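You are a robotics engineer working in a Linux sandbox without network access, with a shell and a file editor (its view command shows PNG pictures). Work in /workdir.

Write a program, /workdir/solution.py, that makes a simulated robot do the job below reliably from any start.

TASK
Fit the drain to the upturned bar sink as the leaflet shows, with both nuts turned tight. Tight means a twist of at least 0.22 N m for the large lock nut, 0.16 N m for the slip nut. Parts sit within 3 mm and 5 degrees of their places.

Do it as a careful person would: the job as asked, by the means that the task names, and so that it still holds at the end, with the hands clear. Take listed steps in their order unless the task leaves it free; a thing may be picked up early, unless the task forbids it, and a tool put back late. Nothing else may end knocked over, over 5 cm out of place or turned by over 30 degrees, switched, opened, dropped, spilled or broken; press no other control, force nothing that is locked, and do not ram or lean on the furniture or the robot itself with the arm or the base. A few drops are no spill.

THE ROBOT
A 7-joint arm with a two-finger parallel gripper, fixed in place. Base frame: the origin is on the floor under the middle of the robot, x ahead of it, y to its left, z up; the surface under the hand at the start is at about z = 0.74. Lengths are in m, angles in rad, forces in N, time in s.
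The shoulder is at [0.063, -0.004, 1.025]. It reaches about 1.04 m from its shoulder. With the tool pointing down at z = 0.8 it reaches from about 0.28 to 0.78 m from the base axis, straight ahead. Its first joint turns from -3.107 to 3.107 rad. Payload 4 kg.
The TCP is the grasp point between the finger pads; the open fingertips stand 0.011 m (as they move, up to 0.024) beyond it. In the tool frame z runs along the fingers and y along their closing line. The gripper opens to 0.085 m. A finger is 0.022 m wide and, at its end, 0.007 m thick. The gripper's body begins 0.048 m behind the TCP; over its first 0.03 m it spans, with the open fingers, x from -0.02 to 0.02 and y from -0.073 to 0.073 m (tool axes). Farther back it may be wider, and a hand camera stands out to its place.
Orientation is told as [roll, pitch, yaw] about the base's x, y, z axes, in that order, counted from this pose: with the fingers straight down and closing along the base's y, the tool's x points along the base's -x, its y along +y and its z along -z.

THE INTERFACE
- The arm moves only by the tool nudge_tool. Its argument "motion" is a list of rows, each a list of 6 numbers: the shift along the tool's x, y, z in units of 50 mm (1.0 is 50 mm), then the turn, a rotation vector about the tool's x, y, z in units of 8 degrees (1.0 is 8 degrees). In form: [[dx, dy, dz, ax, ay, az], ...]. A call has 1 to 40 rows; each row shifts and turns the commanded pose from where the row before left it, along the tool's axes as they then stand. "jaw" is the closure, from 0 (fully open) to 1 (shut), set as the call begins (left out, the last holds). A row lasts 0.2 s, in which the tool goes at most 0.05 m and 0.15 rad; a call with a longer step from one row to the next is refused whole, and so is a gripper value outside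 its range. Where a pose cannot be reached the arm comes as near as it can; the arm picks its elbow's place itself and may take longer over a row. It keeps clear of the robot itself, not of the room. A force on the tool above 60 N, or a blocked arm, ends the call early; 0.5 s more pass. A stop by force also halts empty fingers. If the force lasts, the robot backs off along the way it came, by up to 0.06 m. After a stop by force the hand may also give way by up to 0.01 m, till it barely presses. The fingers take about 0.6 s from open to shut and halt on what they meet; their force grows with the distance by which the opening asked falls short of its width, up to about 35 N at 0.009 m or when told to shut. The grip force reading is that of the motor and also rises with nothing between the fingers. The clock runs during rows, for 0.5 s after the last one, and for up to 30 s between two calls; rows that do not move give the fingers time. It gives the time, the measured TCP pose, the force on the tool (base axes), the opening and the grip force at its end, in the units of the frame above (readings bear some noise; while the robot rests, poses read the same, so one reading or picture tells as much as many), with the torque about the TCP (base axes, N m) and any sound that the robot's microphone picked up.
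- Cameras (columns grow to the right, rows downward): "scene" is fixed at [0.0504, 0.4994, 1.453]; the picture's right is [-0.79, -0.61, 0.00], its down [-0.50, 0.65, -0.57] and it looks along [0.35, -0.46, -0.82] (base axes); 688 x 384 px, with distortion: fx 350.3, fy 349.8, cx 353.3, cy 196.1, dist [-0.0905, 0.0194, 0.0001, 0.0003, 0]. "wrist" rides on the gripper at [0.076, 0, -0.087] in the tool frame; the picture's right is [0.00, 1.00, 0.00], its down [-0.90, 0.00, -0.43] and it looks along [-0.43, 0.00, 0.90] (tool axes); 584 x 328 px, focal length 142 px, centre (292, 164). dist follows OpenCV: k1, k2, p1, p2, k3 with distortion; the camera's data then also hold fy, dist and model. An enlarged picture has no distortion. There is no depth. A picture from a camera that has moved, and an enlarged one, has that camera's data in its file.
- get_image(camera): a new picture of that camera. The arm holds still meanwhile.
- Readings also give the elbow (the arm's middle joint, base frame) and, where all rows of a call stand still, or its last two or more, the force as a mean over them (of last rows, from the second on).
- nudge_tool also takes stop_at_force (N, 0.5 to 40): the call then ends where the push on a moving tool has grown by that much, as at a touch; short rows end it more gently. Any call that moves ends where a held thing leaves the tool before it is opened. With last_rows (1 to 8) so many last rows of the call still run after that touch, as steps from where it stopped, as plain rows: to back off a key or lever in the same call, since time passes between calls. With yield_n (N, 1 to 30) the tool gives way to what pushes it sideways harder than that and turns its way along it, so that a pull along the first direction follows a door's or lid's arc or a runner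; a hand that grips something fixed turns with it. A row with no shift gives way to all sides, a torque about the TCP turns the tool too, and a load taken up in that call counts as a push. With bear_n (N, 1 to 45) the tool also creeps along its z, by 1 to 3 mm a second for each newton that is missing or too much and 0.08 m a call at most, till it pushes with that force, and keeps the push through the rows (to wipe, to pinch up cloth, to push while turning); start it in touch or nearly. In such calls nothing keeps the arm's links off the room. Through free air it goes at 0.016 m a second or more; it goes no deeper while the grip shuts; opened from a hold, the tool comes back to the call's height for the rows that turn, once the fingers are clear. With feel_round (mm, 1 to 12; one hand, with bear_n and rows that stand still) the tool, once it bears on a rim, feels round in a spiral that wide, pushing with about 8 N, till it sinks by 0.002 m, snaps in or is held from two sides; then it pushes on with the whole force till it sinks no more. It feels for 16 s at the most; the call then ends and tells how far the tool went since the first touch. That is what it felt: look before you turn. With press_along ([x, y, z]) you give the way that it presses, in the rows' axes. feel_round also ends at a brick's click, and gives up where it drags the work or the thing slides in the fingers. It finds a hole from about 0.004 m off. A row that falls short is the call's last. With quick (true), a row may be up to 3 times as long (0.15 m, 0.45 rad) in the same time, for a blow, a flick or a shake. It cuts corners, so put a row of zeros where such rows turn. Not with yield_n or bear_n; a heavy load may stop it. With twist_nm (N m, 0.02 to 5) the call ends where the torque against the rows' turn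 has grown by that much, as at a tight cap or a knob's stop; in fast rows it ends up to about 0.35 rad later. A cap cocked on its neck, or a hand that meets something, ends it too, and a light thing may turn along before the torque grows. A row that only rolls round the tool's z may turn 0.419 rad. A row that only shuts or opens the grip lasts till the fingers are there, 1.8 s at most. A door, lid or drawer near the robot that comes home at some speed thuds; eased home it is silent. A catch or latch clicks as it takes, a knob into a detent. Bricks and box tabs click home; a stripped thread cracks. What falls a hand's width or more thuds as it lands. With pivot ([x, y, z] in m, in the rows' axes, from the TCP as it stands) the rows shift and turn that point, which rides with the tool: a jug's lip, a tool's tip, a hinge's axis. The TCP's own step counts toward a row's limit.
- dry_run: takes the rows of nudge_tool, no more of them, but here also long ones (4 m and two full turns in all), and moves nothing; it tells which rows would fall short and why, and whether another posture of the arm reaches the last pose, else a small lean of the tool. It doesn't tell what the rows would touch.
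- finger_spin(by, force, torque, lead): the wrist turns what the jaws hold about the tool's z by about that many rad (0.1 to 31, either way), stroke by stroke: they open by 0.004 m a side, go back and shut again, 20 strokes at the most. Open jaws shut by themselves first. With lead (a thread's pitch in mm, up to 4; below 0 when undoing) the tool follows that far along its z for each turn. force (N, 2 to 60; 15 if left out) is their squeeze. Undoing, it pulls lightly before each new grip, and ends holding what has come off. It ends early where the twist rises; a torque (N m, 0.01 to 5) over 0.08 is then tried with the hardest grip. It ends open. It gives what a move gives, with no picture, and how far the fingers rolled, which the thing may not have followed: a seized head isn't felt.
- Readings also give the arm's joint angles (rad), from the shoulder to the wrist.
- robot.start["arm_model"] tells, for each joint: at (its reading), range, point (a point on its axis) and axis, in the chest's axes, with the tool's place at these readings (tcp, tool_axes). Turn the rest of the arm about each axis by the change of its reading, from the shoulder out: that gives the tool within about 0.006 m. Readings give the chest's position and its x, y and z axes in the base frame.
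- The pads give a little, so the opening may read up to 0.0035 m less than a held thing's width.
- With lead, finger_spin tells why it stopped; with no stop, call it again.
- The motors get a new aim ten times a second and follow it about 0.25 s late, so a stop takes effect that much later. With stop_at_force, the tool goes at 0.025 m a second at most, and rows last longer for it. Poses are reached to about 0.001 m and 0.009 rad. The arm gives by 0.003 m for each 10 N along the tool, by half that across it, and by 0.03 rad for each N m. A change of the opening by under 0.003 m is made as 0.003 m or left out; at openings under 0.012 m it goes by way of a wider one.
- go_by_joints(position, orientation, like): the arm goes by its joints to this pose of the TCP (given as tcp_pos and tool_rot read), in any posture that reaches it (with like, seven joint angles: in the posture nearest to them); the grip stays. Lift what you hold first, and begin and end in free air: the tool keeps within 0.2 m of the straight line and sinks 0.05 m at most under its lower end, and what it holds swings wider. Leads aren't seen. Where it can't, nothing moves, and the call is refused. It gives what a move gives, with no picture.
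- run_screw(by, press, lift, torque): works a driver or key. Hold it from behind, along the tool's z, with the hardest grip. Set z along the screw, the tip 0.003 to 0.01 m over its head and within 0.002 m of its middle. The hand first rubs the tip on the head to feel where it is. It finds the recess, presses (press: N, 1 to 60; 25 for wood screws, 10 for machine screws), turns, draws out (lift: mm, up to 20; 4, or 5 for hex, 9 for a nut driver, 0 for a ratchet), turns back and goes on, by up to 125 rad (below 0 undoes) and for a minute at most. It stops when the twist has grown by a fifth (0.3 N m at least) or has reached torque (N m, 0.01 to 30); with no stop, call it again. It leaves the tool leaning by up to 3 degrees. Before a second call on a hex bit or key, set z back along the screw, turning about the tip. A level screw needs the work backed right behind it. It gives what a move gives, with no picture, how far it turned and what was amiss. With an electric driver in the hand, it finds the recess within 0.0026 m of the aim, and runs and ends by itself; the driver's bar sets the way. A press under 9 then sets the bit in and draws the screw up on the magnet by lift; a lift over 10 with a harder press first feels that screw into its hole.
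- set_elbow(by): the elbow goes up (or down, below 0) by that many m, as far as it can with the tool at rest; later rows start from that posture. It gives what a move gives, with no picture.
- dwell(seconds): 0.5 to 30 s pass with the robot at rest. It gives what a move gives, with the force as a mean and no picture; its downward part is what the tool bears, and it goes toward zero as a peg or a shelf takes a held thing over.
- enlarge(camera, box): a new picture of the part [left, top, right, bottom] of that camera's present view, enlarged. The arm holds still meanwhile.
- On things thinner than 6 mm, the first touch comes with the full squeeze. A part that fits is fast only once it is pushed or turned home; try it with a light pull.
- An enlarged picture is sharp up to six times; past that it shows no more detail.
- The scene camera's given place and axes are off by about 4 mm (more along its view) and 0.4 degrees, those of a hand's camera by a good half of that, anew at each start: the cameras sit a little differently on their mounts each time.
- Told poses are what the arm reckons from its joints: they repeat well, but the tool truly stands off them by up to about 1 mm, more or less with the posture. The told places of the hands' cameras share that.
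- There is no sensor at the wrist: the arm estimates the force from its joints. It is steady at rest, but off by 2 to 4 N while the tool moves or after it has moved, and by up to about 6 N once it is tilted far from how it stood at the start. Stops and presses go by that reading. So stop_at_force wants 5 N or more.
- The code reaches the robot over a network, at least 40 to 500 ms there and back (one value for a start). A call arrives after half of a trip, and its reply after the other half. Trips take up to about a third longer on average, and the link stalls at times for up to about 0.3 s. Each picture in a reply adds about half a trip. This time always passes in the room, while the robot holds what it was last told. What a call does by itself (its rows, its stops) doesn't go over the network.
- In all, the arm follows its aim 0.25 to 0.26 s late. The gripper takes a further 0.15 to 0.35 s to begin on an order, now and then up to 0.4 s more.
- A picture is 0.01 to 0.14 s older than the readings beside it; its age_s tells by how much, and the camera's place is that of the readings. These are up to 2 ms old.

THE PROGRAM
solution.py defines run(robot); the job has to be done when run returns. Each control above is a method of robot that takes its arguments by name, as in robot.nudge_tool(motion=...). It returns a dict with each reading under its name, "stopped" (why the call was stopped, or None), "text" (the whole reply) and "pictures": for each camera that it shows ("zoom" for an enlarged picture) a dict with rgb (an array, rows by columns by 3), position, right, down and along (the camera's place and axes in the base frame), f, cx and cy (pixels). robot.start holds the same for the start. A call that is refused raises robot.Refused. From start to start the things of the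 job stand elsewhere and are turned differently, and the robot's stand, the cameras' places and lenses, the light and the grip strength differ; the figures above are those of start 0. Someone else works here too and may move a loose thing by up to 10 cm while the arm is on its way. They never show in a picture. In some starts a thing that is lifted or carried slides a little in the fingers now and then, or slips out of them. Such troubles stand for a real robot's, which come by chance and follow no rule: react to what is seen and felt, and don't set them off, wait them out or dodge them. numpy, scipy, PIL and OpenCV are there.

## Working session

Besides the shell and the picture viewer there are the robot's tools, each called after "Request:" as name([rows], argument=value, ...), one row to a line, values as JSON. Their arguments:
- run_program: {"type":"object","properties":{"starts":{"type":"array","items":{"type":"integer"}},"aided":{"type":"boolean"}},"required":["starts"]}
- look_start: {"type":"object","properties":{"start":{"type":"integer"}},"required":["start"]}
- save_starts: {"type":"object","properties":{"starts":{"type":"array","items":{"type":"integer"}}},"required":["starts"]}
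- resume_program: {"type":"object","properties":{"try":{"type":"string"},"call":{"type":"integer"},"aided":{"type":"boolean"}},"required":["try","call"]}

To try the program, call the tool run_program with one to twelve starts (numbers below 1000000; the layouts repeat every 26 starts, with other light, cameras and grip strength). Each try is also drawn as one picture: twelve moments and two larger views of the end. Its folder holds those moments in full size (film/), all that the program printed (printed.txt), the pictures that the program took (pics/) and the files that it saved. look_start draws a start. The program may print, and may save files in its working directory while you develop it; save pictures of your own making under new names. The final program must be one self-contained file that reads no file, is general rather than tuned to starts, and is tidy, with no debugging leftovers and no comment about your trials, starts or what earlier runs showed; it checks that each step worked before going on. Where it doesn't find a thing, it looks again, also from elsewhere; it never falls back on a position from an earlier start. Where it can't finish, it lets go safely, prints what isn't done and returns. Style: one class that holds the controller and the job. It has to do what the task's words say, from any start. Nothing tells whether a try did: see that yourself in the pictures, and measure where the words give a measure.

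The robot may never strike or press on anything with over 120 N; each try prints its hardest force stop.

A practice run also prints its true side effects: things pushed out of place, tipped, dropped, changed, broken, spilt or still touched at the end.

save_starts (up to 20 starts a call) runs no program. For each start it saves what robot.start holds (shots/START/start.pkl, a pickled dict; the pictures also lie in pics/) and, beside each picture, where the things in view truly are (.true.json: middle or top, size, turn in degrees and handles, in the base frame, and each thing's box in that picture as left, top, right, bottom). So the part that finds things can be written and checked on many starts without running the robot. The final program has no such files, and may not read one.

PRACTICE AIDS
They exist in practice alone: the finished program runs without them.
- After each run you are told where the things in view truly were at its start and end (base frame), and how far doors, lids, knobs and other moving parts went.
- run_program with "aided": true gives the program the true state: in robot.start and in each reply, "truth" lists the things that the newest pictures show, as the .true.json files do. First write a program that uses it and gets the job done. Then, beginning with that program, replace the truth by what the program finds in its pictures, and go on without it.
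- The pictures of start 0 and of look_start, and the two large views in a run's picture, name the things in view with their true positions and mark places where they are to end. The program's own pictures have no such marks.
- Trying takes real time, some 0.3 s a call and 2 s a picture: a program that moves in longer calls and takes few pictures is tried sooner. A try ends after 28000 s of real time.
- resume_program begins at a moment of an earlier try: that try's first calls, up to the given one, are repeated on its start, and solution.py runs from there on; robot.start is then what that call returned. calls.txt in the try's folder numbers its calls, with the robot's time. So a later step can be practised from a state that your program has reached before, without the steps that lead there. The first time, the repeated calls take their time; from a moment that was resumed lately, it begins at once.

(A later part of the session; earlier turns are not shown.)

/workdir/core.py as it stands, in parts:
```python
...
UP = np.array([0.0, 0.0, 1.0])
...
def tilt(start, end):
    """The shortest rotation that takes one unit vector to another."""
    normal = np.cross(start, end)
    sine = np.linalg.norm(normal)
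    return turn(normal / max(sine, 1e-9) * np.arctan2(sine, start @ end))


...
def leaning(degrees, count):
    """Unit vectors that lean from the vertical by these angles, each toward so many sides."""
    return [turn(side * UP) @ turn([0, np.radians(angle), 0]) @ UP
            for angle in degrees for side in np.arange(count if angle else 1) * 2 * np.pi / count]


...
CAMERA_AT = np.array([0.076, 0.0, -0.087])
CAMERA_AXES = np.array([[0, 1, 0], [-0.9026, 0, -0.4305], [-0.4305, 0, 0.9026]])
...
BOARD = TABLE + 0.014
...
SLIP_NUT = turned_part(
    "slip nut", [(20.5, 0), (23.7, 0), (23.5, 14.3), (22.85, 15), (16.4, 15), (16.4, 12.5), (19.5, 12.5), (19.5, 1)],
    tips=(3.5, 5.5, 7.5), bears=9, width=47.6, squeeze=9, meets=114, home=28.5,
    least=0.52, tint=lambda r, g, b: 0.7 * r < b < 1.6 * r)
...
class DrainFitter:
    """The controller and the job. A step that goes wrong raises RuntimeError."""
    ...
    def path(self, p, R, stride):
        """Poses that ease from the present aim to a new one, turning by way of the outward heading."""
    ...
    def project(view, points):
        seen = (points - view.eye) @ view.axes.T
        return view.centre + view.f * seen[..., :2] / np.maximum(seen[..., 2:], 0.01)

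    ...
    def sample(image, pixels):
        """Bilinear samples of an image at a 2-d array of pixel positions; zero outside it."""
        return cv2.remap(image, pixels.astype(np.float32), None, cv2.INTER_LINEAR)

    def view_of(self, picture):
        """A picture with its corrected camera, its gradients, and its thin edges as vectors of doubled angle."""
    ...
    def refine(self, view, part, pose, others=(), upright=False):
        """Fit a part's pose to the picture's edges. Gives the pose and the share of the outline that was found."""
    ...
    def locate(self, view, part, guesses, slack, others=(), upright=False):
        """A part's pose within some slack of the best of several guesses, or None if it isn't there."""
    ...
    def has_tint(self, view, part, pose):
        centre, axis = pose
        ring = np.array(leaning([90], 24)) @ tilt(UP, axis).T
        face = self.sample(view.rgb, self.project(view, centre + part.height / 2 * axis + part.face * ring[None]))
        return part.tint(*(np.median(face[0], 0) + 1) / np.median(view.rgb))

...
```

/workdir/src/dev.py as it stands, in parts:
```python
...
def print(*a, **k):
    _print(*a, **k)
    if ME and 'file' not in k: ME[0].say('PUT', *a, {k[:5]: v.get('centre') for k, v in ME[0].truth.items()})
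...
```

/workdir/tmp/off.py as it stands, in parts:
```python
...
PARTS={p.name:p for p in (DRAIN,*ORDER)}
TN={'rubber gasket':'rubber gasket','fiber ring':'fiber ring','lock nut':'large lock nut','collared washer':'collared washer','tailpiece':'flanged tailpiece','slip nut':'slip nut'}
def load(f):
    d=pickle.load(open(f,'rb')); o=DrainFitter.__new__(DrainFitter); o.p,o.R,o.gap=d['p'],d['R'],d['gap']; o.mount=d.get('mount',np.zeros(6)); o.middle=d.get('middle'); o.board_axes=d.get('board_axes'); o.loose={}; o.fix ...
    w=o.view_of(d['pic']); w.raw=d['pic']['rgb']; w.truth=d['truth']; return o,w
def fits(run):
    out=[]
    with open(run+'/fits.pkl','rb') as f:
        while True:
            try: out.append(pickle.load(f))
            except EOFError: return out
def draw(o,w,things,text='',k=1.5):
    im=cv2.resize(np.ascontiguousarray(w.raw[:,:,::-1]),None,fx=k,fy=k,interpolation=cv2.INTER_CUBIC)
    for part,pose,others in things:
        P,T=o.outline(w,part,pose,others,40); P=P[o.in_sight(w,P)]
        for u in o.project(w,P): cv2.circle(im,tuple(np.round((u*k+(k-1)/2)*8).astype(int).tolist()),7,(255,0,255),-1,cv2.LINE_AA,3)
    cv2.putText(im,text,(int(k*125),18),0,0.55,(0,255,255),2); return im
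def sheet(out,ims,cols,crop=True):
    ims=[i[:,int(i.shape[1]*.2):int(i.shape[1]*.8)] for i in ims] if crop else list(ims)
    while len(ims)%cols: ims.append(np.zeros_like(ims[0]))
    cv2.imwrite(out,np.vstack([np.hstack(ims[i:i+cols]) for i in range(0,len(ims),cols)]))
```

```bash
cd /workdir && cat src/job.py
```

```text
    # ---------------------------------------------------------------- the job

    def hover_camera(self, point, back, heading):
        """Put the camera high over a point, short of it by some way, looking down."""
        R = attitude(heading, CAMERA_PLUMB)
        p = point - back * unit(R[:, 0] * [1, 1, 0]) - R @ CAMERA_AT
        self.travel(np.append(p[:2], TRAVEL + 0.01), R)

    def find_sink(self):
        """Find the board and the drain in its middle, from one lookout after another."""
        self.jaws(0.085)
        for toward in (0.0, -0.7, 0.7, -1.4, 1.4):
            try:
                self.take_posture(toward)
                self.middle, self.board_axes = self.find_board(
                    self.view_of(self.robot.get_image(camera="wrist")["pictures"]["wrist"]))
                centre = self.middle + (SINK + DRAIN.height / 2) * UP
                self.hover_camera(centre, 0.09, bearing(centre))
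                pose = self.locate(self.look(centre, 0.055), DRAIN, [(centre, UP)], 0.016, upright=True)
                if pose:
                    return self.calibrate(pose[0])
            except self.mishaps as error:
                print(f"Trouble in looking for the sink: {error}.")
        raise RuntimeError("the sink was not found")

    def calibrate(self, centre):
        """Work out how the camera sits on its mount, and where the drain is, from views round the drain."""
        spread = np.array([2 * MM] * 3 + [0.004] * 3 + [0.02, 0.02, 0.5 * MM])
        centre = np.append(centre[:2], SINK + DRAIN.height / 2)
        equations, misses = [np.diag(0.3 * MM / spread)], [np.zeros(9)]
        for swing, lean, height in ((0, 0.2, 0.16), (-1.4, 0, 0.06), (0, 0, 0.06), (1.4, 0, 0.06)):
            self.move(centre + height * UP, attitude(bearing(centre) + swing, lean))
            view = self.look(centre, 0.04)
            pose = self.locate(view, DRAIN, [(centre, UP)], 0.008, upright=True)
            if pose:
                equations.append(np.hstack([view.R, np.cross(view.R.T, pose[0] - view.eye).T, -np.eye(3)]))
                misses.append(centre - pose[0])
        if len(equations) < 4:
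            raise RuntimeError("the drain could not be measured")
        solution = np.linalg.lstsq(np.vstack(equations), np.concatenate(misses), rcond=None)[0]
        self.mount, centre = solution[:6], centre + solution[6:]
        self.middle = centre * [1, 1, 0]
        self.fitted = [(DRAIN, (centre, UP))]
        for out in np.vstack([self.board_axes.T[:2], -self.board_axes.T[:2]]):
            self.fixtures.append((self.middle + 0.132 * out + (BOARD + 5 * MM) * UP, np.cross(UP, out), 7 * MM, 0.052))

    def survey(self, place, back=0.05, swing=0.0, tipped=None):
        """Look down on a place and note the loose parts there; one of them may also be sought tipped over."""
        self.jaws(0.085)
        self.hover_camera(place, back, bearing(place) + swing)
        view, found = self.look(np.append(place[:2], BOARD), 0.19), {}
        fits = [(share, part, pose) for part in ORDER[len(self.fitted) - 1:]
                for share, pose in self.search(view, part, place)]
        if tipped:
            fits += [(share, tipped, pose) for share, pose in self.search(view, tipped, place, leaning([13, 25], 8))]
        for _, part, pose in sorted(fits, key=lambda fit: -fit[0]):
            if part.name not in found and all(np.linalg.norm((pose[0] - centre)[:2]) > 0.02
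                                              for _, (centre, _) in found.values()):
                found[part.name] = part, pose
        for ring in RINGS:
            if ring.name in found and ring.name not in self.loose:
                self.note_fixtures(ring, found[ring.name][1][0])
        self.loose.update(found)
        return found

    def note_fixtures(self, ring, centre):
        """Each ring lies on two rails, and a peg stands across the drain from the gasket's."""
        along, across = self.board_axes.T[:2]
        foot = np.append(centre[:2], BOARD + RAIL / 2)
        self.fixtures += [(foot + side * across, along, RAIL / 2, 0.037) for side in (-0.018, 0.018)]
        if ring is GASKET:
            self.fixtures.append((np.append(2 * self.middle[:2] - centre[:2], BOARD), UP, 0.013, 0.01))

    def find(self, part):
        """Find a loose part: where it was last seen, else at the board's ends, else all round the sink."""
        along, across = self.board_axes.T[:2]
        places = [self.middle + WING * along, self.middle - WING * along]
        if part.name in self.loose:
            last = self.loose[part.name][1][0]
            places.sort(key=lambda place: np.linalg.norm(place - last))
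            places.insert(0, last)
        looks = [(places[0], 0.05, 0.0, None), *((place, 0.02, 0.5, part) for place in places),
                 *((place, 0.05, -0.5, part) for place in [*places, self.middle - 0.1 * across, self.middle + 0.1 * across])]
        for look in looks:
            if part.name in self.survey(*look):
                return self.loose[part.name][1]
        raise RuntimeError(f"the {part.name} was not found")

    def measure_lying(self, part, pose, slack):
        """A close look at a part where it lies."""
        view = self.look(pose[0], max(part.radius, part.height / 2) + slack)
        pose = self.locate(view, part, [pose, *((pose[0], axis) for axis in leaning([0, 14], 8))], slack)
        if pose is None or not self.has_tint(view, part, pose):
            raise RuntimeError(f"the {part.name} is no longer where it was")
        return pose if slant(pose[1]) > 5 else self.refine(view, part, (pose[0], UP), upright=True)[0]

    def holds(self, part):
        return abs(self.gap / MM - part.width) < 3

    def grip(self, part):
        self.jaws((part.width - part.squeeze) * MM)
        if not self.holds(part):
            raise RuntimeError(f"the fingers did not get the {part.name}")

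    def pick(self, part, shunned):
        pose = self.find(part)
        grip = self.plan_grip(part, pose, shunned)
        self.jaws(grip.opening)
        above = part.height - min(part.tips) * MM + 0.025
        self.travel(grip.p + above * UP, grip.R)
        pose = self.measure_lying(part, pose, 0.012)
        self.loose[part.name] = part, pose
        grip = self.plan_grip(part, pose, shunned)
        self.move(grip.p + above * UP, grip.R)
        shunned.append(grip.R)
        if not self.steer(grip.p, grip.R, np.zeros(3), above - 0.015, 3):
            raise RuntimeError(f"something is in the way of the {part.name}")
        centre, axis = self.measure_lying(part, pose, 0.006)
        if np.linalg.norm(centre - pose[0]) > 3 * MM:
            raise RuntimeError(f"the {part.name} has shifted")
        centre = self.R.T @ (centre - self.p)
        if part is not GASKET:
            centre[1] = 0
        self.grip(part)
        self.held = SimpleNamespace(part=part, centre=centre, axis=self.R.T @ axis, grip=grip)
        self.move(grip.p + 0.02 * UP)
        self.measure_held()

    def measure_held(self, others=()):
        """See how the part sits in the fingers now."""
        held, part = self.held, self.held.part
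        if not self.holds(part):
            raise RuntimeError(f"the {part.name} slipped out of the fingers")
        centre, axis = self.p + self.R @ held.centre, self.R @ held.axis
        view = self.look(centre, max(part.radius, part.height / 2) + 0.008)
        swung = [(centre, turn(angle * self.R[:, 1]) @ axis) for angle in span(0.42, 0.07)]
        pose = self.locate(view, part, swung, 0.008, others)
        if pose is None or (pose[0] - self.p) @ self.R[:, 2] > self.tip(self.gap) + part.height / 2:
            raise RuntimeError(f"the {part.name} is not seen in the fingers")
        held.centre, held.axis = self.R.T @ (pose[0] - self.p), self.R.T @ pose[1]

    def holding_at(self, foot, heading):
        """The tool pose that stands the held part upright with its foot at a point."""
        R = attitude(heading, self.held.grip.lean)
        R = tilt(R @ self.held.axis, UP) @ R
        return foot + self.held.part.height / 2 * UP - R @ self.held.centre, R

    def measure_fitted(self, index):
        """The pose of the drain or of a part on it, as the camera sees it from here."""
        part, (centre, _) = self.fitted[index]
        others = [thing for thing in self.fitted if thing[0] is not part]
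        if self.held:
            others.append((self.held.part, (self.p + self.R @ self.held.centre, self.R @ self.held.axis)))
        view = self.look(centre, max(part.radius, part.height / 2) + 0.012)
        pose = self.locate(view, part, [(centre, UP)], 0.004, others, upright=part is not TAILPIECE)
        if pose is None:
            raise RuntimeError(f"the {part.name} is not seen in its place")
        return pose

    def place(self, part):
        """Bring the held part down over or into what takes it, as far as the fingers can go, and let go."""
        taker = -1 if part in (TAILPIECE, SLIP_NUT) else 0
        top = max(pose[0][2] + thing.height / 2 for thing, pose in self.fitted)
        for heading in bearing(self.middle) + np.array([0.0, 0.5, -0.5, 0.2]):
            aside = self.middle + turn(heading * UP) @ [-0.05, 0.035, 0] + (top + 0.02) * UP
            p, R = self.holding_at(aside, heading)
            self.travel(p, R, p[2])
            self.measure_held()
            self.move(*self.holding_at(aside, heading))
            centre, axis = self.measure_fitted(taker)
            mouth = centre + self.fitted[taker][0].height / 2 * axis
            self.move(*self.holding_at(mouth + 0.012 * UP, heading))
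            self.measure_held(self.fitted)
            entry, R = self.holding_at(mouth + (SINK + (part.meets + 1.5) * MM - top) * UP, heading)
            heights = entry[2] + np.arange(part.home - part.meets - 2.5, 60, 0.25) * MM
            hand = self.hand(self.gap)
            balls = entry + (heights - entry[2])[:, None, None] * UP + hand[:, :3] @ R.T
            lowest = heights[np.argmax(self.clearance(balls, hand[:, 3], self.fitted) > 1.2 * MM)]
            entry[2] = max(entry[2], lowest)
            if not self.steer(entry, R, self.held.centre - part.height / 2 * self.held.axis, 0.008, 3):
                continue
            if entry[2] > lowest:
                self.feel(self.aim[0] + (lowest - entry[2]) * UP, 9)
            if self.p[2] - lowest < (9 if part is LOCK_NUT else 2.5) * MM:
                return self.release()
        raise RuntimeError(f"the {part.name} would not go on")

    def release(self):
        width, self.held = self.held.part.width, None
        self.jaws((width + 14) * MM)
        self.move(self.aim[0] + 0.03 * UP)

    def put_back(self):
        """Set a held part down where it came from, open the hand and lift it."""
        if self.held and self.holds(self.held.part):
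            grip = self.held.grip
            self.take_posture(bearing(self.middle))
            self.travel(grip.p + 0.02 * UP, grip.R, TRAVEL + 0.03)
            self.feel(grip.p, 8)
        if self.held:
            self.release()
        elif self.gap < 0.07:
            self.jaws(self.gap + 0.012)
        self.rise()

    def inspect(self, part):
        """How a part sits on the drain: its pose and its height above home in mm, or None if it isn't there."""
        home = self.middle + (SINK + part.home * MM + part.height / 2) * UP
        top = max(home[2] + part.height / 2, *(pose[0][2] + thing.height / 2 for thing, pose in self.fitted))
        guesses = [(home + rise * MM * UP, UP) for rise in ((0, 5, 10) if part in NUTS else (0,))]
        if part in RINGS:
            guesses += [(home + rise * MM * UP, axis) for rise in (8, 15, 22) for axis in leaning([0, 12, 24], 12)]
        for swing in (0.0, 0.8):
            self.move(self.middle + (top + 0.035) * UP, attitude(bearing(self.middle) + swing))
            view = self.look(home + 0.008 * UP, max(part.radius, part.height / 2) + 0.014)
            pose = self.locate(view, part, guesses, 0.005, self.fitted)
            if pose and self.has_tint(view, part, pose):
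                return pose, (pose[0][2] - home[2]) / MM
        return None

    def push_down(self, part, pose):
        """Press on a ring that hangs on the drain's shoulder, spread the fingers to draw it off, and push it home."""
        toward = bearing(self.middle)
        high_side = np.arctan2(-pose[1][1], -pose[1][0])
        R = attitude(toward + wrap(2 * (high_side + np.pi / 2 - toward)) / 2)
        press = self.middle + (SINK + 20 * MM + part.height + self.tip(0.041)) * UP
        seat = SINK + part.home * MM + part.height + self.tip(0.049)
        self.jaws(0.041)
        self.move(press + 0.03 * UP, R)
        if self.steer(press + 0.012 * UP, R, np.zeros(3), 0.008, 2):
            self.feel(self.aim[0] - 0.012 * UP, 25)
            self.jaws(0.049)
            self.feel(np.append(self.aim[0][:2], seat), 25)
        self.jaws(0.07)
        self.move(press + 0.03 * UP)

    def swing_nut(self, part, centre, start, end, rows, pitch=0.0, **options):
        """Swing the hand about a nut's axis between headings counted from the outward one, following a pitch."""
        return self.send([self.nut_pose(part, centre + (swing - start) / (2 * np.pi) * pitch * UP, swing)
                          for swing in np.linspace(start, end, rows + 1)[1:]], **options)

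    def nut_pose(self, part, centre, swing):
        """The tool pose that grips a nut on the drain; by the pipe, the hand has to lean to keep its palm clear."""
        lean, pads = (0.61, [1, 0, 13]) if part is SLIP_NUT else (0.0, [0, 0, 16.5])
        R = attitude(bearing(self.middle) + swing, lean)
        return centre - R @ pads * MM, R

    def bears_twist(self, part, centre, swing):
        """Turn a gripped nut on in small steps. Tells whether it twice running holds the hand back hard enough."""
        held_back = 0
        for step in np.arange(swing - 0.025, max(swing - 0.6, -STROKE - 0.25), -0.025):
            self.send([self.nut_pose(part, centre, step)] * 2)
            twist = (self.moment + np.cross(self.p - centre, self.force))[2]
            lag = wrap(heading_of(self.R) - heading_of(self.aim[1]))
            held_back = held_back + 1 if twist > TIGHT and lag > WIND_UP else 0
            if held_back == 2:
                return True
        return False

    def tighten(self, part, centre):
        """Run a nut down its thread stroke by stroke. Tells whether it has come tight."""
        opening, tight = (part.width + 12) * MM, False
        lowest = SINK + (part.home - 0.5) * MM + part.height / 2
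        self.jaws(opening)
        p, R = self.nut_pose(part, centre, STROKE)
        self.travel(p - 0.07 * R[:, 2], R, self.p[2])
        self.move(p - 0.02 * R[:, 2])
        if self.feel(p, 12):
            raise RuntimeError(f"the hand cannot get round the {part.name}")
        swing = STROKE
        for _ in range(int((centre[2] - lowest) / PITCH * np.pi / STROKE) + 4):
            if swing < STROKE:
                self.swing_nut(part, centre, swing, STROKE, int((STROKE - swing) / 0.14) + 1)
            self.grip(part)
            pitch = PITCH if centre[2] > lowest else 0.0
            stopped = self.swing_nut(part, centre, STROKE, -STROKE, 32, pitch, twist_nm=0.4)
            swing = wrap(heading_of(self.R) - bearing(self.middle))
            centre = centre - (STROKE - swing) / (2 * np.pi) * pitch * UP
            tight = stopped and self.bears_twist(part, centre, swing)
            swing = wrap(heading_of(self.aim[1]) - bearing(self.middle))
            self.jaws(opening)
            if tight:
                break
        self.move(self.aim[0] - 0.07 * self.aim[1][:, 2])
        self.rise(self.aim[0][2] + 0.02)
        return tight

    def seat(self, part):
        """See that a part is on the drain, and bring it home if it isn't yet."""
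        tight = part not in NUTS
        for _ in range(5):
            seen = self.inspect(part)
            if seen is None:
                return False
            pose, above = seen
            if tight and abs(above) < 2 and slant(pose[1]) < (9 if part is GASKET else 4):
                self.fitted.append((part, pose))
                del self.loose[part.name]
                return True
            if part in RINGS:
                self.push_down(part, pose)
            elif part in NUTS:
                tight = self.tighten(part, pose[0])
        return False

    def fit(self, part):
        """Fetch a part and bring it home; after a mishap, see where it has got to and go on from there."""
        shunned, carried = [], False
        for _ in range(8):
            try:
                self.put_back()
                self.take_posture(bearing(self.middle))
                if carried and self.seat(part):
                    return
                self.pick(part, shunned)
                carried = True
                self.place(part)
                if self.seat(part):
                    return
                print(f"The {part.name} is not in its place.")
            except self.mishaps as error:
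                print(f"Trouble with the {part.name}: {error}.")
        raise RuntimeError(f"the {part.name} could not be fitted")

    def work(self):
        try:
            self.find_sink()
            for side in (-1, 1):
                self.survey(self.middle + side * WING * self.board_axes[:, 0])
            for part in ORDER:
                self.fit(part)
            print("The drain is fitted and both nuts are tight.")
        except self.mishaps as error:
            print(f"Stopped: {error}. Not done:", ", ".join(part.name for part in ORDER[max(len(self.fitted) - 1, 0):]))
        for _ in range(3):
            try:
                return self.put_back()
            except self.mishaps as error:
                print(f"Trouble in clearing the hand: {error}.")


def run(robot):
    DrainFitter(robot).work()
```

```bash
cd /workdir && cat src/moving.py
```

```text
    # ---------------------------------------------------------------- moving

    def note(self, reply):
        self.p = np.array(reply["tcp_pos"])
        self.R = Rotation.from_euler("xyz", reply["tool_rot"]).as_matrix() @ np.diag([-1.0, 1.0, -1.0])
        self.gap = reply["grip_width"]
        self.force, self.moment = np.array(reply["force"]), np.array(reply["moment"])
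        return reply

    def send(self, poses, **options):
        """Go through tool poses, one a row. Gives the reason for an early stop, or None.

        The robot rounds each row to 0.1 mm and 0.01 degrees, so the next row makes up what was lost.
        """
        for first in range(0, len(poses), 40):
            rows, (p, R) = [], self.aim
            for next_p, next_R in poses[first:first + 40]:
                shift = np.round(R.T @ (next_p - p), 4)
                degrees = np.round(Rotation.from_matrix(R.T @ next_R).as_rotvec(degrees=True), 2)
                rows.append([*(shift / 0.05).tolist(), *(degrees / 8).tolist()])
                p, R = p + R @ shift, R @ turn(np.radians(degrees))
            reply = self.note(self.robot.nudge_tool(motion=rows, **options))
            stopped = reply["stopped"] or ("out of reach" if "out of reach" in reply["text"] else None)
            self.aim = (self.p, self.R) if stopped else (p, R)
            if stopped:
                return stopped
        return None

    @staticmethod
    def reachable(p, R):
        """The position, drawn in toward the shoulder as far as the arm's length demands."""
        wrist = p - WRIST_TO_TCP * R[:, 2] - SHOULDER
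        excess = np.hypot(*wrist[:2]) - np.sqrt(max(WRIST_REACH ** 2 - wrist[2] ** 2, 0))
        return p - max(excess, 0) * unit(wrist * [1, 1, 0])

    def path(self, p, R, stride):
        """Poses that ease from the present aim to a new one, turning by way of the outward heading."""
        ends = []
        for position, axes in (self.aim, (p, R)):
            heading = bearing(position) + wrap(heading_of(axes) - bearing(position))
            ends.append((position, heading, turn(-heading * UP) @ axes))
        (p0, h0, R0), (p1, h1, R1) = ends
        rest = Rotation.from_matrix(R0.T @ R1).as_rotvec()
        count = int(max(np.linalg.norm(p1 - p0) / stride, (abs(h1 - h0) + np.linalg.norm(rest)) / 0.085)) + 1
        poses = []
        for share in 0.5 - 0.5 * np.cos(np.arange(1, count + 1) * np.pi / count):
            axes = turn((h0 + share * (h1 - h0)) * UP) @ R0 @ turn(share * rest)
            poses.append((self.reachable(p0 + share * (p1 - p0), axes), axes))
        return poses

    def move(self, p, R=None, within=5 * MM):
        """Move through free air and come to rest."""
        poses = self.path(p, self.aim[1] if R is None else R, 0.015 if self.held else 0.028)
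        stopped = self.send(poses + poses[-1:])
        if stopped not in (None, "out of reach") or np.linalg.norm(self.p - poses[-1][0]) > within:
            raise RuntimeError(stopped or "the arm is held back")

    def feel(self, p, force):
        """Move slowly in a straight line. Tells whether something stood in the way."""
        return bool(self.send(self.path(p, self.aim[1], 1.5 * MM), stop_at_force=force))

    def steer(self, p, R, point, height, steps):
        """Come down to a pose from a height above it, steering out the error of a point of the tool.

        Tells whether the way was free.
        """
        self.move(p + height * UP, R)
        bias = np.zeros(3)
        for above in np.linspace(height, 0, steps + 1)[:-1]:
            bias += 0.7 * (p + above * UP + R @ point - self.p - self.R @ point)
            if self.feel(p + (above - height / steps) * UP + bias, 10):
                return False
        return np.linalg.norm(self.p - p) < 5 * MM

    def rise(self, height=TRAVEL):
        """Go straight up. Once above everything, the arm may fall a little short."""
        if self.aim[0][2] < height - MM:
            self.move(np.append(self.aim[0][:2], height), within=max(0.01, 0.6 * (height - TRAVEL)))

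    def travel(self, p, R, height=TRAVEL):
        """Go up, across and down."""
        self.rise(height)
        self.move(np.append(p[:2], max(p[2], height)), R)
        if p[2] < height:
            self.move(p, R)

    def take_posture(self, toward):
        """Stand the arm elbow up, high over the table, with the camera looking down."""
        self.rise(TRAVEL + 0.1)
        p, R = SHOULDER + turn(toward * UP) @ [0.35, 0, 0.175], attitude(toward, CAMERA_PLUMB)
        angles = Rotation.from_matrix(R @ np.diag([-1.0, 1.0, -1.0])).as_euler("xyz")
        for _ in range(2):
            try:
                reply = self.note(self.robot.go_by_joints(position=p.tolist(), orientation=angles.tolist(),
                                                          like=[float(toward), 0, 0, 1.5, 0, 1.2, 0]))
            except self.robot.Refused:  # no way by the joints from here: go by rows, and try from there
                self.move(p, R)
            else:
                self.aim = (self.p, self.R) if reply["stopped"] else (p, R)
                return self.move(p, R)

    def jaws(self, opening):
        self.send([self.aim] * 2, jaw=float(np.clip(1 - opening / 0.085, 0, 1)))

    @staticmethod
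    def tip(gap):
        """How far the fingertips stand beyond the TCP at an opening."""
        return np.interp(gap / MM, [0, 20, 37, 47, 60, 70, 85], [24.3, 24, 22.8, 21.4, 19.3, 16.8, 11]) * MM
```

```bash
cd /workdir && ls runs/043_start114 | head -20; ls runs/043_start114/pics | tail -30; cat runs/043_start114/printed.txt; cat runs/043_start114/pics/303_zoom.json; sed -n '285,320p' runs/043_start114/calls.txt | cut -c1-260
```

```text
calls.txt
film
film.png
pics
printed.txt
solution.py
303_zoom.json
303_zoom.png
311_zoom.json
311_zoom.png
316_zoom.json
316_zoom.png
324_zoom.json
324_zoom.png
328_zoom.json
328_zoom.png
337_zoom.json
337_zoom.png
341_zoom.json
341_zoom.png
350_zoom.json
350_zoom.png
354_zoom.json
354_zoom.png
362_zoom.json
362_zoom.png
367_zoom.json
367_zoom.png
375_zoom.json
375_zoom.png
379_zoom.json
379_zoom.png
388_zoom.json
388_zoom.png
392_zoom.json
392_zoom.png
Trouble with the slip nut: the slip nut is no longer where it was.
Trouble with the slip nut: the slip nut is no longer where it was.
Trouble with the slip nut: the slip nut is no longer where it was.
Trouble with the slip nut: the slip nut is no longer where it was.
Trouble with the slip nut: the slip nut is no longer where it was.
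Trouble with the slip nut: the slip nut is no longer where it was.
Trouble with the slip nut: the slip nut is no longer where it was.
Trouble with the slip nut: the slip nut is no longer where it was.
Stopped: the slip nut could not be fitted. Not done: slip nut
{"position": [0.7537, 0.4391, 0.9175], "right": [0.5342, -0.8453, 0.0029], "down": [-0.8311, -0.5246, 0.1848], "along": [-0.1546, -0.1011, -0.9828], "f": 746.6, "cx": 292.0, "cy": 82.8, "age_s": 0.041}285 575.1 s nudge_tool
286 577.5 s nudge_tool
287 577.6 s enlarge
288 580.5 s nudge_tool
289 582.9 s nudge_tool
290 584.5 s nudge_tool
291 588.7 s go_by_joints
292 589.7 s nudge_tool
293 591.1 s nudge_tool
294 594.9 s nudge_tool
295 595.0 s enlarge
296 597.7 s nudge_tool
297 599.5 s nudge_tool
298 601.9 s nudge_tool
299 602.0 s enlarge
300 604.9 s nudge_tool
301 607.3 s nudge_tool
302 608.9 s nudge_tool
303 613.1 s go_by_joints
304 614.1 s nudge_tool
305 615.5 s nudge_tool
306 619.3 s nudge_tool
307 619.4 s enlarge
308 622.2 s nudge_tool
309 624.3 s nudge_tool
310 626.7 s nudge_tool
311 626.8 s enlarge
312 629.6 s nudge_tool
313 632.1 s nudge_tool
314 633.7 s nudge_tool
315 637.8 s go_by_joints
316 638.8 s nudge_tool
317 640.2 s nudge_tool
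318 644.1 s nudge_tool
319 644.2 s enlarge
320 647.0 s nudge_tool
```

```bash
cd /workdir && cat > tmp/c114.py <<'EOF'
import sys,json; sys.path.insert(0,'/workdir/tmp')
from off import *
from PIL import Image
def ld(f,gap):
    j=json.load(open(f+'.json')); j['rgb']=np.array(Image.open(f+'.png').convert('RGB'))
    for k in('position','right','down','along'): j[k]=np.array(j[k])
    o=DrainFitter.__new__(DrainFitter); ax=np.array([j['right'],j['down'],j['along']])
    o.R=ax.T@CAMERA_AXES; o.p=j['position']-o.R@CAMERA_AT; o.gap=gap; o.mount=np.zeros(6)
    w=o.view_of(j); w.raw=j['rgb']; return o,w
ims=[]
for n in (303,316,328,392):
    o,w=ld('runs/043_start114/pics/%d_zoom'%n,0.0616)
    h,wd=w.rgb.shape[:2]
    d=w.axes.T@np.array([(wd/2-w.centre[0])/w.f,(h/2-w.centre[1])/w.f,1])
    c=w.eye+d*(BOARD+SLIP_NUT.height/2-w.eye[2])/d[2]
    part=SLIP_NUT; least=part.least; part.least=0
    pose=o.locate(w,part,[(c,a) for a in leaning([0,14],8)],0.012); part.least=least
    pose2,share=o.refine(w,part,pose)
    ring = np.array(leaning([90], 24)) @ tilt(UP, pose[1]).T
    face = o.sample(w.rgb, o.project(w, pose[0] + part.height / 2 * pose[1] + part.face * ring[None]))
    print(n,c,pose,share,np.median(face[0],0),np.median(w.rgb),np.median(w.rgb,(0,1)),o.has_tint(w,part,pose))
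    ims.append(draw(o,w,[(part,pose,())],'%d %.2f'%(n,share)))
sheet('tmp/a.png',ims,2,False)
EOF
python3 tmp/c114.py
```

```text
303 [0.7140008  0.41347187 0.7615    ] (array([0.7140821 , 0.41442437, 0.75919814]), array([-0.01084653, -0.01182551,  0.99987125])) 0.763216555885947 [43.036053 38.97197  28.577616] 73.581314 [101.095924  78.926674  43.755234] False
316 [0.71440545 0.41367325 0.7615    ] (array([0.71410374, 0.41434914, 0.7593075 ]), array([-0.00982436, -0.01302053,  0.99986697])) 0.7484452148628221 [38.304207 34.486782 24.953438] 67.50998 [92.99748  72.584885 39.807533] False
328 [0.71443424 0.41382723 0.7615    ] (array([0.71412186, 0.41455293, 0.75917541]), array([-0.00928181, -0.0143156 ,  0.99985445])) 0.7607073723537118 [41.05662  36.635292 26.598774] 72.86107 [99.99775  78.12813  43.066643] False
392 [0.71436619 0.41367821 0.7615    ] (array([0.714326  , 0.41441242, 0.75923619]), array([-0.01084643, -0.01266652,  0.99986095])) 0.7374394291262699 [42.694523 39.369698 29.260597] 72.803474 [100.65152  78.46757  43.34034] False
```

```bash
cd /workdir && cat src/dev.py; ls runs | tr '\n' ' '; ls shots | wc -l; ls tmp
```

```text
import pickle, time, os
F = lambda a, n=1: np.round(np.array(a, float), n).tolist()
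_print = print; ME = []
def print(*a, **k):
    _print(*a, **k)
    if ME and 'file' not in k: ME[0].say('PUT', *a, {k[:5]: v.get('centre') for k, v in ME[0].truth.items()})
class Log(DrainFitter):
    count = 0
    truth = {}
    t = 0; low = 2
    def say(self, *a):
        with open('log.txt', 'a') as f: print('%3d %5.0f' % (self.calls, self.t), *a, file=f)
    def __init__(self, robot):
        outer = self; self.calls = 0; ME.append(self)
        class Proxy:
            start = dict(robot.start, pictures=robot.start.get('pictures') if 'wrist' in (robot.start.get('pictures') or {}) else pickle.load(open('/workdir/shots/22/start.pkl', 'rb'))['pictures']); Refused = robot.Refused
            def __getattr__(s, name):
                def call(**k):
                    r = getattr(robot, name)(**k); outer.calls += 1
                    for t in r.get('truth') or []: outer.truth[t['name']] = t
                    outer.t = r.get('time', outer.t); outer.last = r
                    if r.get('elbow') and r['elbow'][2] < min(1.27, outer.low - 0.01): outer.say('  ELBOW', r['elbow'], r['joint angles'])
                    if r.get('elbow'): outer.low = r['elbow'][2]
                    for line in r['text'].split('\n'):
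                        if any(w in line for w in ('sound', 'heard', 'out of reach', 'crack', 'thud', 'click')): outer.say('  TEXT', line[:160])
                    if r.get('stopped'): outer.say('  STOP', r['stopped'][:200], F(r.get('tcp_pos', 0), 4), F(r.get('force', 0)), F(r.get('moment', 0), 2), r.get('grip_width'))
                    return r
                return call
        super().__init__(Proxy())
    def view_of(self, picture):
        view = super().view_of(picture); view.n = self.calls
        pickle.dump(dict(pic=picture, p=self.p, R=self.R, gap=self.gap, mount=self.mount, middle=self.middle, board_axes=self.board_axes, truth=dict(self.truth)), open('v_%03d.pkl' % view.n, 'wb'))
        return view
    def refine(self, *a, **k):
        r = super().refine(*a, **k); self.shares.append(r[1]); self.poses.append(r[0]); return r
    shares = []; poses = []
    def locate(self, view, part, guesses, slack, others=(), **k):
        centre = guesses[0][0]
        self.shares = []; self.poses = []
        r = super().locate(view, part, guesses, slack, others, **k); b = self.poses[int(np.argmax(self.shares))]
        self.say('  loc', part.name, 'OK ' if r else 'BAD', '%.2f' % max(self.shares), F(b[0] * 1e3), 'd', F((b[0] - centre) * 1e3), 'slant %.1f' % slant(b[1]))
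        with open('fits.pkl', 'ab') as f: pickle.dump(dict(n=view.n, part=part.name, centre=centre, guesses=guesses, slack=slack, others=[(o.name, q) for o, q in others], k=k, pose=b, share=max(self.shares), ok=bool(r)), f)
        return r
    def survey(self, *a, **k):
        found = super().survey(*a, **k)
        self.say('survey', {n[:5]: F(self.loose[n][1][0] * 1e3, 0) for n in found}); return found
    def calibrate(self, c):
        super().calibrate(c); self.say('mount', F(self.mount * 1e3), 'drain', F(self.fitted[0][1][0] * 1e3), 'board %.1f' % np.degrees(np.arctan2(*self.board_axes[1::-1, 0])))
    def plan_grip(self, part, pose, *a):
        g = super().plan_grip(part, pose, *a)
        self.say('grip', part.name, F(g.p * 1e3), 'open %.0f swing %.1f lean %.0f' % (g.opening * 1e3, wrap(np.arctan2(g.R[0, 1], -g.R[1, 1]) - bearing(pose[0])), np.degrees(g.lean))); return g
    def steer(self, p, R, point, *a):
        r = super().steer(p, R, point, *a); self.say('  steer err', F((self.p + self.R @ point - p - R @ point) * 1e3, 2), 'F', F(self.force)); return r
    def feel(self, p, force):
        r = super().feel(p, force)
        if force != 10: self.say('  feel', r, 'off', F((self.p - p) * 1e3, 2), 'F', F(self.force))
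        return r
    def measure_held(self, *a):
        c = self.held.centre; super().measure_held(*a); r = np.linalg.norm(self.held.centre - c); self.say('  held', F(self.held.centre * 1e3), F(np.degrees(self.held.axis[:2])), 'gap %.1f moved %.1f' % (self.gap * 1e3, r * 1e3)); return r
    def swing_nut(self, part, centre, start, end, *a, **k):
        r = super().swing_nut(part, centre, start, end, *a, **k)
        self.say('  swing %.2f -> %.2f at %.3f' % (start, end, wrap(heading_of(self.R) - bearing(self.middle))), 'z %.1f' % (centre[2] * 1e3), 'off', F((self.p - self.aim[0]) * 1e3), 'Mz %.2f' % self.moment[2], 'F', F(self.force), 'gap %.1f' % (self.gap * 1e3)); return r
    def bears_twist(self, part, centre, swing):
        tw = []; send = self.send
        def spy(*a, **k):
            r = send(*a, **k); tw.append('%.2f/%d/%.1f' % ((self.moment + np.cross(self.p - centre, self.force))[2], 1e3 * wrap(heading_of(self.R) - heading_of(self.aim[1])), self.gap * 1e3)); return r
        self.send = spy
        try: r = super().bears_twist(part, centre, swing)
        finally: del self.send
        self.say('  TWIST', r, ' '.join(tw)); return r
    def has_tint(self, view, part, pose):
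        r = super().has_tint(view, part, pose)
        if not r and not self.searching: self.say('  NO TINT', part.name)
        return r
    searching = False
    def search(self, *a, **k):
        self.searching = True
        try: return super().search(*a, **k)
        finally: self.searching = False
    def jaws(self, w):
        super().jaws(w); self.say('  jaws %.0f -> %.1f Mz %.2f' % (w * 1e3, self.gap * 1e3, self.moment[2]))
    def fit(self, part):
        self.say('=====', part.name); self.save(); super().fit(part)
    def seat(self, part):
        self.save(); return super().seat(part)
    def save(self):
        pickle.dump(dict(mount=self.mount, middle=self.middle, board_axes=self.board_axes, fixtures=self.fixtures, loose={n: v[1] for n, v in self.loose.items()}, fitted=[(p.name, q) for p, q in self.fitted], aim=self.aim), open('s_%03d.pkl' % self.calls, 'wb'))
    def restore(self, f):
        d = pickle.load(open(f, 'rb')); P = {p.name: p for p in (DRAIN, *ORDER)}
        self.__dict__.update(d); self.loose = {n: (P[n], q) for n, q in d['loose'].items()}; self.fitted = [(P[n], q) for n, q in d['fitted']]
        if self.aim is None: self.aim = self.p, self.R
def run(robot):
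    Log(robot).work()
002_start1 004_start22 005_start22 006_start22 007_start22 007_start24 008_start22 008_start24 009_start22 010_start22 011_start22 012_start22 013_start22 014_start22 015_start22 016_start22 017_start22 018_start22 019_start37 019_start45 019_start51 020_start22 021_start22 022_start22 023_start22 024_start26 024_start40 024_start42 024_start43 025_start26 025_start40 025_start42 025_start43 026_start53 026_start54 026_start56 026_start60 026_start61 026_start62 026_start63 026_start66 026_start67 026_start68 026_start71 026_start77 027_start60 028_start60 029_start62 030_start62 031_start62 032_start101 032_start102 032_start81 032_start83 032_start84 032_start85 032_start90 032_start91 032_start92 032_start96 032_start98 032_start99 033_start85 034_start101 034_start83 034_start85 034_start90 034_start91 034_start99 035_start83 035_start85 035_start90 035_start94 036_start83 037_start83 037_start85 037_start90 037_start94 038_start85 039_start85 040_start105 040_start106 040_start107 040_start108 040_start54 040_start62 040_start81 040_start83 040_start84 040_start91 041_start85 042_start83 042_start85 042_start90 042_start94 043_start109 043_start110 043_start111 043_start112 043_start113 043_start114 043_start115 043_start116 043_start117 043_start118 043_start119 043_start120 26
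a.png
b.png
ba.py
c114.py
cal.pkl
carry1.py
drop1.py
dsheet.py
e.py
e1.py
e10.py
e11.py
e12.py
ed.py
final_v1.py
flat1.py
hand.png
hand.py
j1.py
layouts.txt
m0.png
m1.png
m2.png
meas.py
mk.sh
mont.py
off.py
p.py
plan.py
prof.py
push1.py
ring1.py
s0.png
s1.png
s156.pkl
s2.png
seat1.py
sheet.py
short1.py
sum.sh
surv.py
t.py
t1.py
t2.py
t3.py
t4.py
vis.py
```

```bash
cd /workdir && cat tmp/surv.py; cat > tmp/tint.py <<'EOF'
import sys,json,os; sys.path.insert(0,'/workdir/tmp')
from off import *
from multiprocessing import Pool
def face(o,w,part,pose):
    ring = np.array(leaning([90], 24)) @ tilt(UP, pose[1]).T
    f = o.sample(w.rgb, o.project(w, pose[0] + part.height / 2 * pose[1] + part.face * ring[None]))
    return (np.median(f[0],0)+1)/np.median(w.rgb), np.median(w.rgb,(0,1))
def one(run):
    out=[]
    if not os.path.exists(run+'/fits.pkl'): return out
    try: fs=fits(run)
    except Exception as e: return out
    for f in fs:
        if not f['ok'] or f['part']=='drain' or 'guesses' not in f: continue
        g=len(f['guesses'])
        kind='lying' if g==10 else ('held' if g==13 else 'insp')
        if kind=='held': continue
        if kind=='insp' and 'upright' in f['k']: continue
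        try: o,w=load(run+'/v_%03d.pkl'%f['n'])
        except Exception: continue
        t,m=face(o,w,PARTS[f['part']],f['pose'])
        out.append((run,f['n'],f['part'],kind,t,m,f['share']))
    return out
if __name__=='__main__':
    runs=sorted(r for r in glob.glob('runs/0*') if r[5:8]>='024' and r[5:8] not in('040',))
    with Pool(8) as p: res=sum(p.map(one,runs),[])
    pickle.dump(res,open('tmp/tint.pkl','wb'))
    for name in TN:
        for kind in('lying','insp'):
            T=np.array([r[4] for r in res if r[2]==name and r[3]==kind])
            if not len(T): continue
            q=lambda a:np.round(np.percentile(a,[0,2,50,98,100]),2).tolist()
            print(name,kind,len(T),'max',q(T.max(1)),'r',q(T[:,0]),'r/g',q(T[:,0]/T[:,1]),'b/g',q(T[:,2]/T[:,1]),'b/r',q(T[:,2]/T[:,0]))
EOF
nproc; time python3 tmp/tint.py
```

```text
from off import *
import multiprocessing as mp, re
from collections import defaultdict
def job(a):
    run,n=a
    o,w=load('%s/v_%03d.pkl'%(run,n)); out=[]
    along=o.board_axes[:,0]
    place=min((o.middle+s*WING*along for s in(-1,1)),key=lambda q:np.linalg.norm((q-w.eye)[:2]))
    for part in ORDER:
        sh=[]; ref=o.refine
        def spy(v,p,g,**k):
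            r=ref(v,p,g,**k); sh.append((r,g)); return r
        o.refine=spy; o.search(w,part,place); del o.refine
        t=np.array(w.truth[TN[part.name]]['centre']) if TN[part.name] in w.truth else None
        near=t is not None and abs(t-place)[:2].max()<0.17
        best=0
        for (pose,s),g in sh:
            if s==0 or np.linalg.norm(pose[0]-g[0])>0.02 or not o.has_tint(w,part,pose): continue
            if t is not None and np.linalg.norm((pose[0]-t)[:2])<0.008: best=max(best,s)
            else:
                on=[k for k,v in w.truth.items() if np.linalg.norm((np.array(v['centre'])-pose[0])[:2])<0.02]
                out.append((part.name,'other' if on else 'none',round(s,2),run[5:],n))
        if near: out.append((part.name,'true',round(best,2),run[5:],n))
    return out
jobs=[]
for run in sorted(glob.glob('runs/026_*')+glob.glob('runs/032_*')):
    ns=[int(l.split()[0]) for l in open(run+'/log.txt') if ' survey ' in l][:2]
    jobs+=[(run,n) for n in ns]
cv2.setNumThreads(1)
with mp.Pool(2) as p: R=sum(p.map(job,jobs),[])
S=defaultdict(list)
for r in R: S[r[:2]].append(r[2:])
for k in sorted(S): v=sorted(S[k],reverse=k[1]!='true'); print(k,len(v),[(float(x[0]),x[1][9:],x[2]) for x in v[:6]])
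2
rubber gasket lying 114 max [0.13, 0.14, 0.27, 0.45, 0.49] r [0.08, 0.09, 0.24, 0.45, 0.49] r/g [0.61, 0.68, 0.93, 1.07, 1.25] b/g [0.54, 0.62, 0.96, 1.31, 1.37] b/r [0.65, 0.71, 1.02, 1.97, 2.15]
rubber gasket insp 49 max [0.08, 0.08, 0.24, 0.55, 0.8] r [0.05, 0.06, 0.23, 0.55, 0.8] r/g [0.52, 0.62, 1.02, 1.3, 1.3] b/g [0.17, 0.23, 0.67, 1.13, 1.13] b/r [0.16, 0.18, 0.71, 1.44, 1.66]
fiber ring lying 295 max [0.9, 1.01, 1.29, 1.77, 1.89] r [0.9, 1.01, 1.29, 1.77, 1.89] r/g [2.35, 2.47, 2.75, 3.38, 3.62] b/g [0.35, 0.42, 0.58, 0.7, 0.78] b/r [0.1, 0.13, 0.21, 0.27, 0.33]
fiber ring insp 53 max [0.74, 0.79, 1.39, 1.65, 1.69] r [0.74, 0.79, 1.39, 1.65, 1.69] r/g [2.18, 2.24, 2.77, 3.18, 3.19] b/g [0.16, 0.18, 0.51, 0.66, 0.68] b/r [0.06, 0.07, 0.19, 0.25, 0.25]
lock nut insp 64 max [0.66, 0.71, 0.97, 1.55, 1.65] r [0.66, 0.71, 0.97, 1.55, 1.65] r/g [1.21, 1.22, 1.29, 1.36, 1.37] b/g [0.04, 0.05, 0.09, 0.24, 0.25] b/r [0.03, 0.04, 0.07, 0.2, 0.2]
collared washer insp 54 max [1.04, 1.06, 1.7, 2.4, 2.43] r [0.11, 0.11, 0.32, 0.69, 0.7] r/g [0.15, 0.16, 0.29, 0.46, 0.47] b/g [1.47, 1.47, 1.57, 1.68, 1.68] b/r [3.38, 3.39, 5.26, 9.85, 11.21]
tailpiece insp 46 max [0.77, 0.87, 1.37, 1.79, 1.82] r [0.77, 0.86, 1.35, 1.78, 1.8] r/g [0.95, 0.96, 1.0, 1.04, 1.04] b/g [0.88, 0.88, 0.95, 0.99, 1.0] b/r [0.86, 0.87, 0.98, 1.02, 1.03]
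slip nut insp 67 max [0.56, 0.66, 0.91, 1.86, 2.43] r [0.41, 0.58, 0.86, 1.86, 2.43] r/g [0.73, 0.84, 0.95, 1.06, 1.07] b/g [0.76, 0.76, 0.95, 1.05, 1.05] b/r [0.71, 0.72, 0.98, 1.21, 1.32]
real	0m9.352s
user	0m16.027s
sys	0m1.152s
```

```bash
cd /workdir && cat > tmp/t5.py <<'EOF'
import sys; sys.path.insert(0,'/workdir/tmp')
from off import *
res=pickle.load(open('tmp/tint.pkl','rb'))
g=sorted([r for r in res if r[2]=='rubber gasket'],key=lambda r:-r[4].max())[:8]
ims=[]
for r in g:
    print(r[0],r[1],r[3],np.round(r[4],2),np.round(r[5]),round(r[6],2))
    o,w=load(r[0]+'/v_%03d.pkl'%r[1]); f=[f for f in fits(r[0]) if f['n']==r[1]][0]
    ims.append(cv2.resize(draw(o,w,[],'%s %d %.2f'%(r[0][5:],r[1],r[4].max()),1.0),(584,328)))
sheet('tmp/a.png',ims,4,True)
for r in sorted([r for r in res if r[2]=='slip nut'],key=lambda r:r[4][2]/r[4][0])[:6]: print(r[0],r[1],r[3],np.round(r[4],2),np.round(r[5]),round(r[6],2))
EOF
python3 tmp/t5.py
```

```text
runs/032_start102 55 insp [0.8  0.62 0.14] [147. 140. 125.] 0.55
runs/032_start102 37 insp [0.54 0.42 0.27] [108.  89.  56.] 0.77
runs/032_start102 31 insp [0.5  0.46 0.37] [168. 147. 103.] 0.77
runs/037_start94 118 lying [0.49 0.47 0.44] [148. 137. 117.] 0.77
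runs/035_start94 92 lying [0.47 0.48 0.41] [138. 130. 115.] 0.8
runs/042_start94 139 lying [0.45 0.43 0.4 ] [188. 164. 120.] 0.78
runs/042_start94 160 lying [0.45 0.42 0.37] [187. 165. 123.] 0.79
runs/042_start94 145 lying [0.41 0.44 0.4 ] [134. 115.  82.] 0.73
runs/034_start99 63 insp [1.21 1.12 0.85] [60. 54. 31.] 0.85
runs/034_start99 89 insp [1.2  1.13 0.86] [61. 55. 32.] 0.86
runs/032_start99 261 insp [1.17 1.1  0.84] [59. 54. 31.] 0.83
runs/034_start99 37 insp [1.18 1.12 0.85] [66. 59. 35.] 0.85
runs/032_start91 249 insp [0.93 0.93 0.8 ] [105.  93.  59.] 0.81
runs/034_start99 83 insp [0.9  0.9  0.78] [87. 82. 59.] 0.82
```

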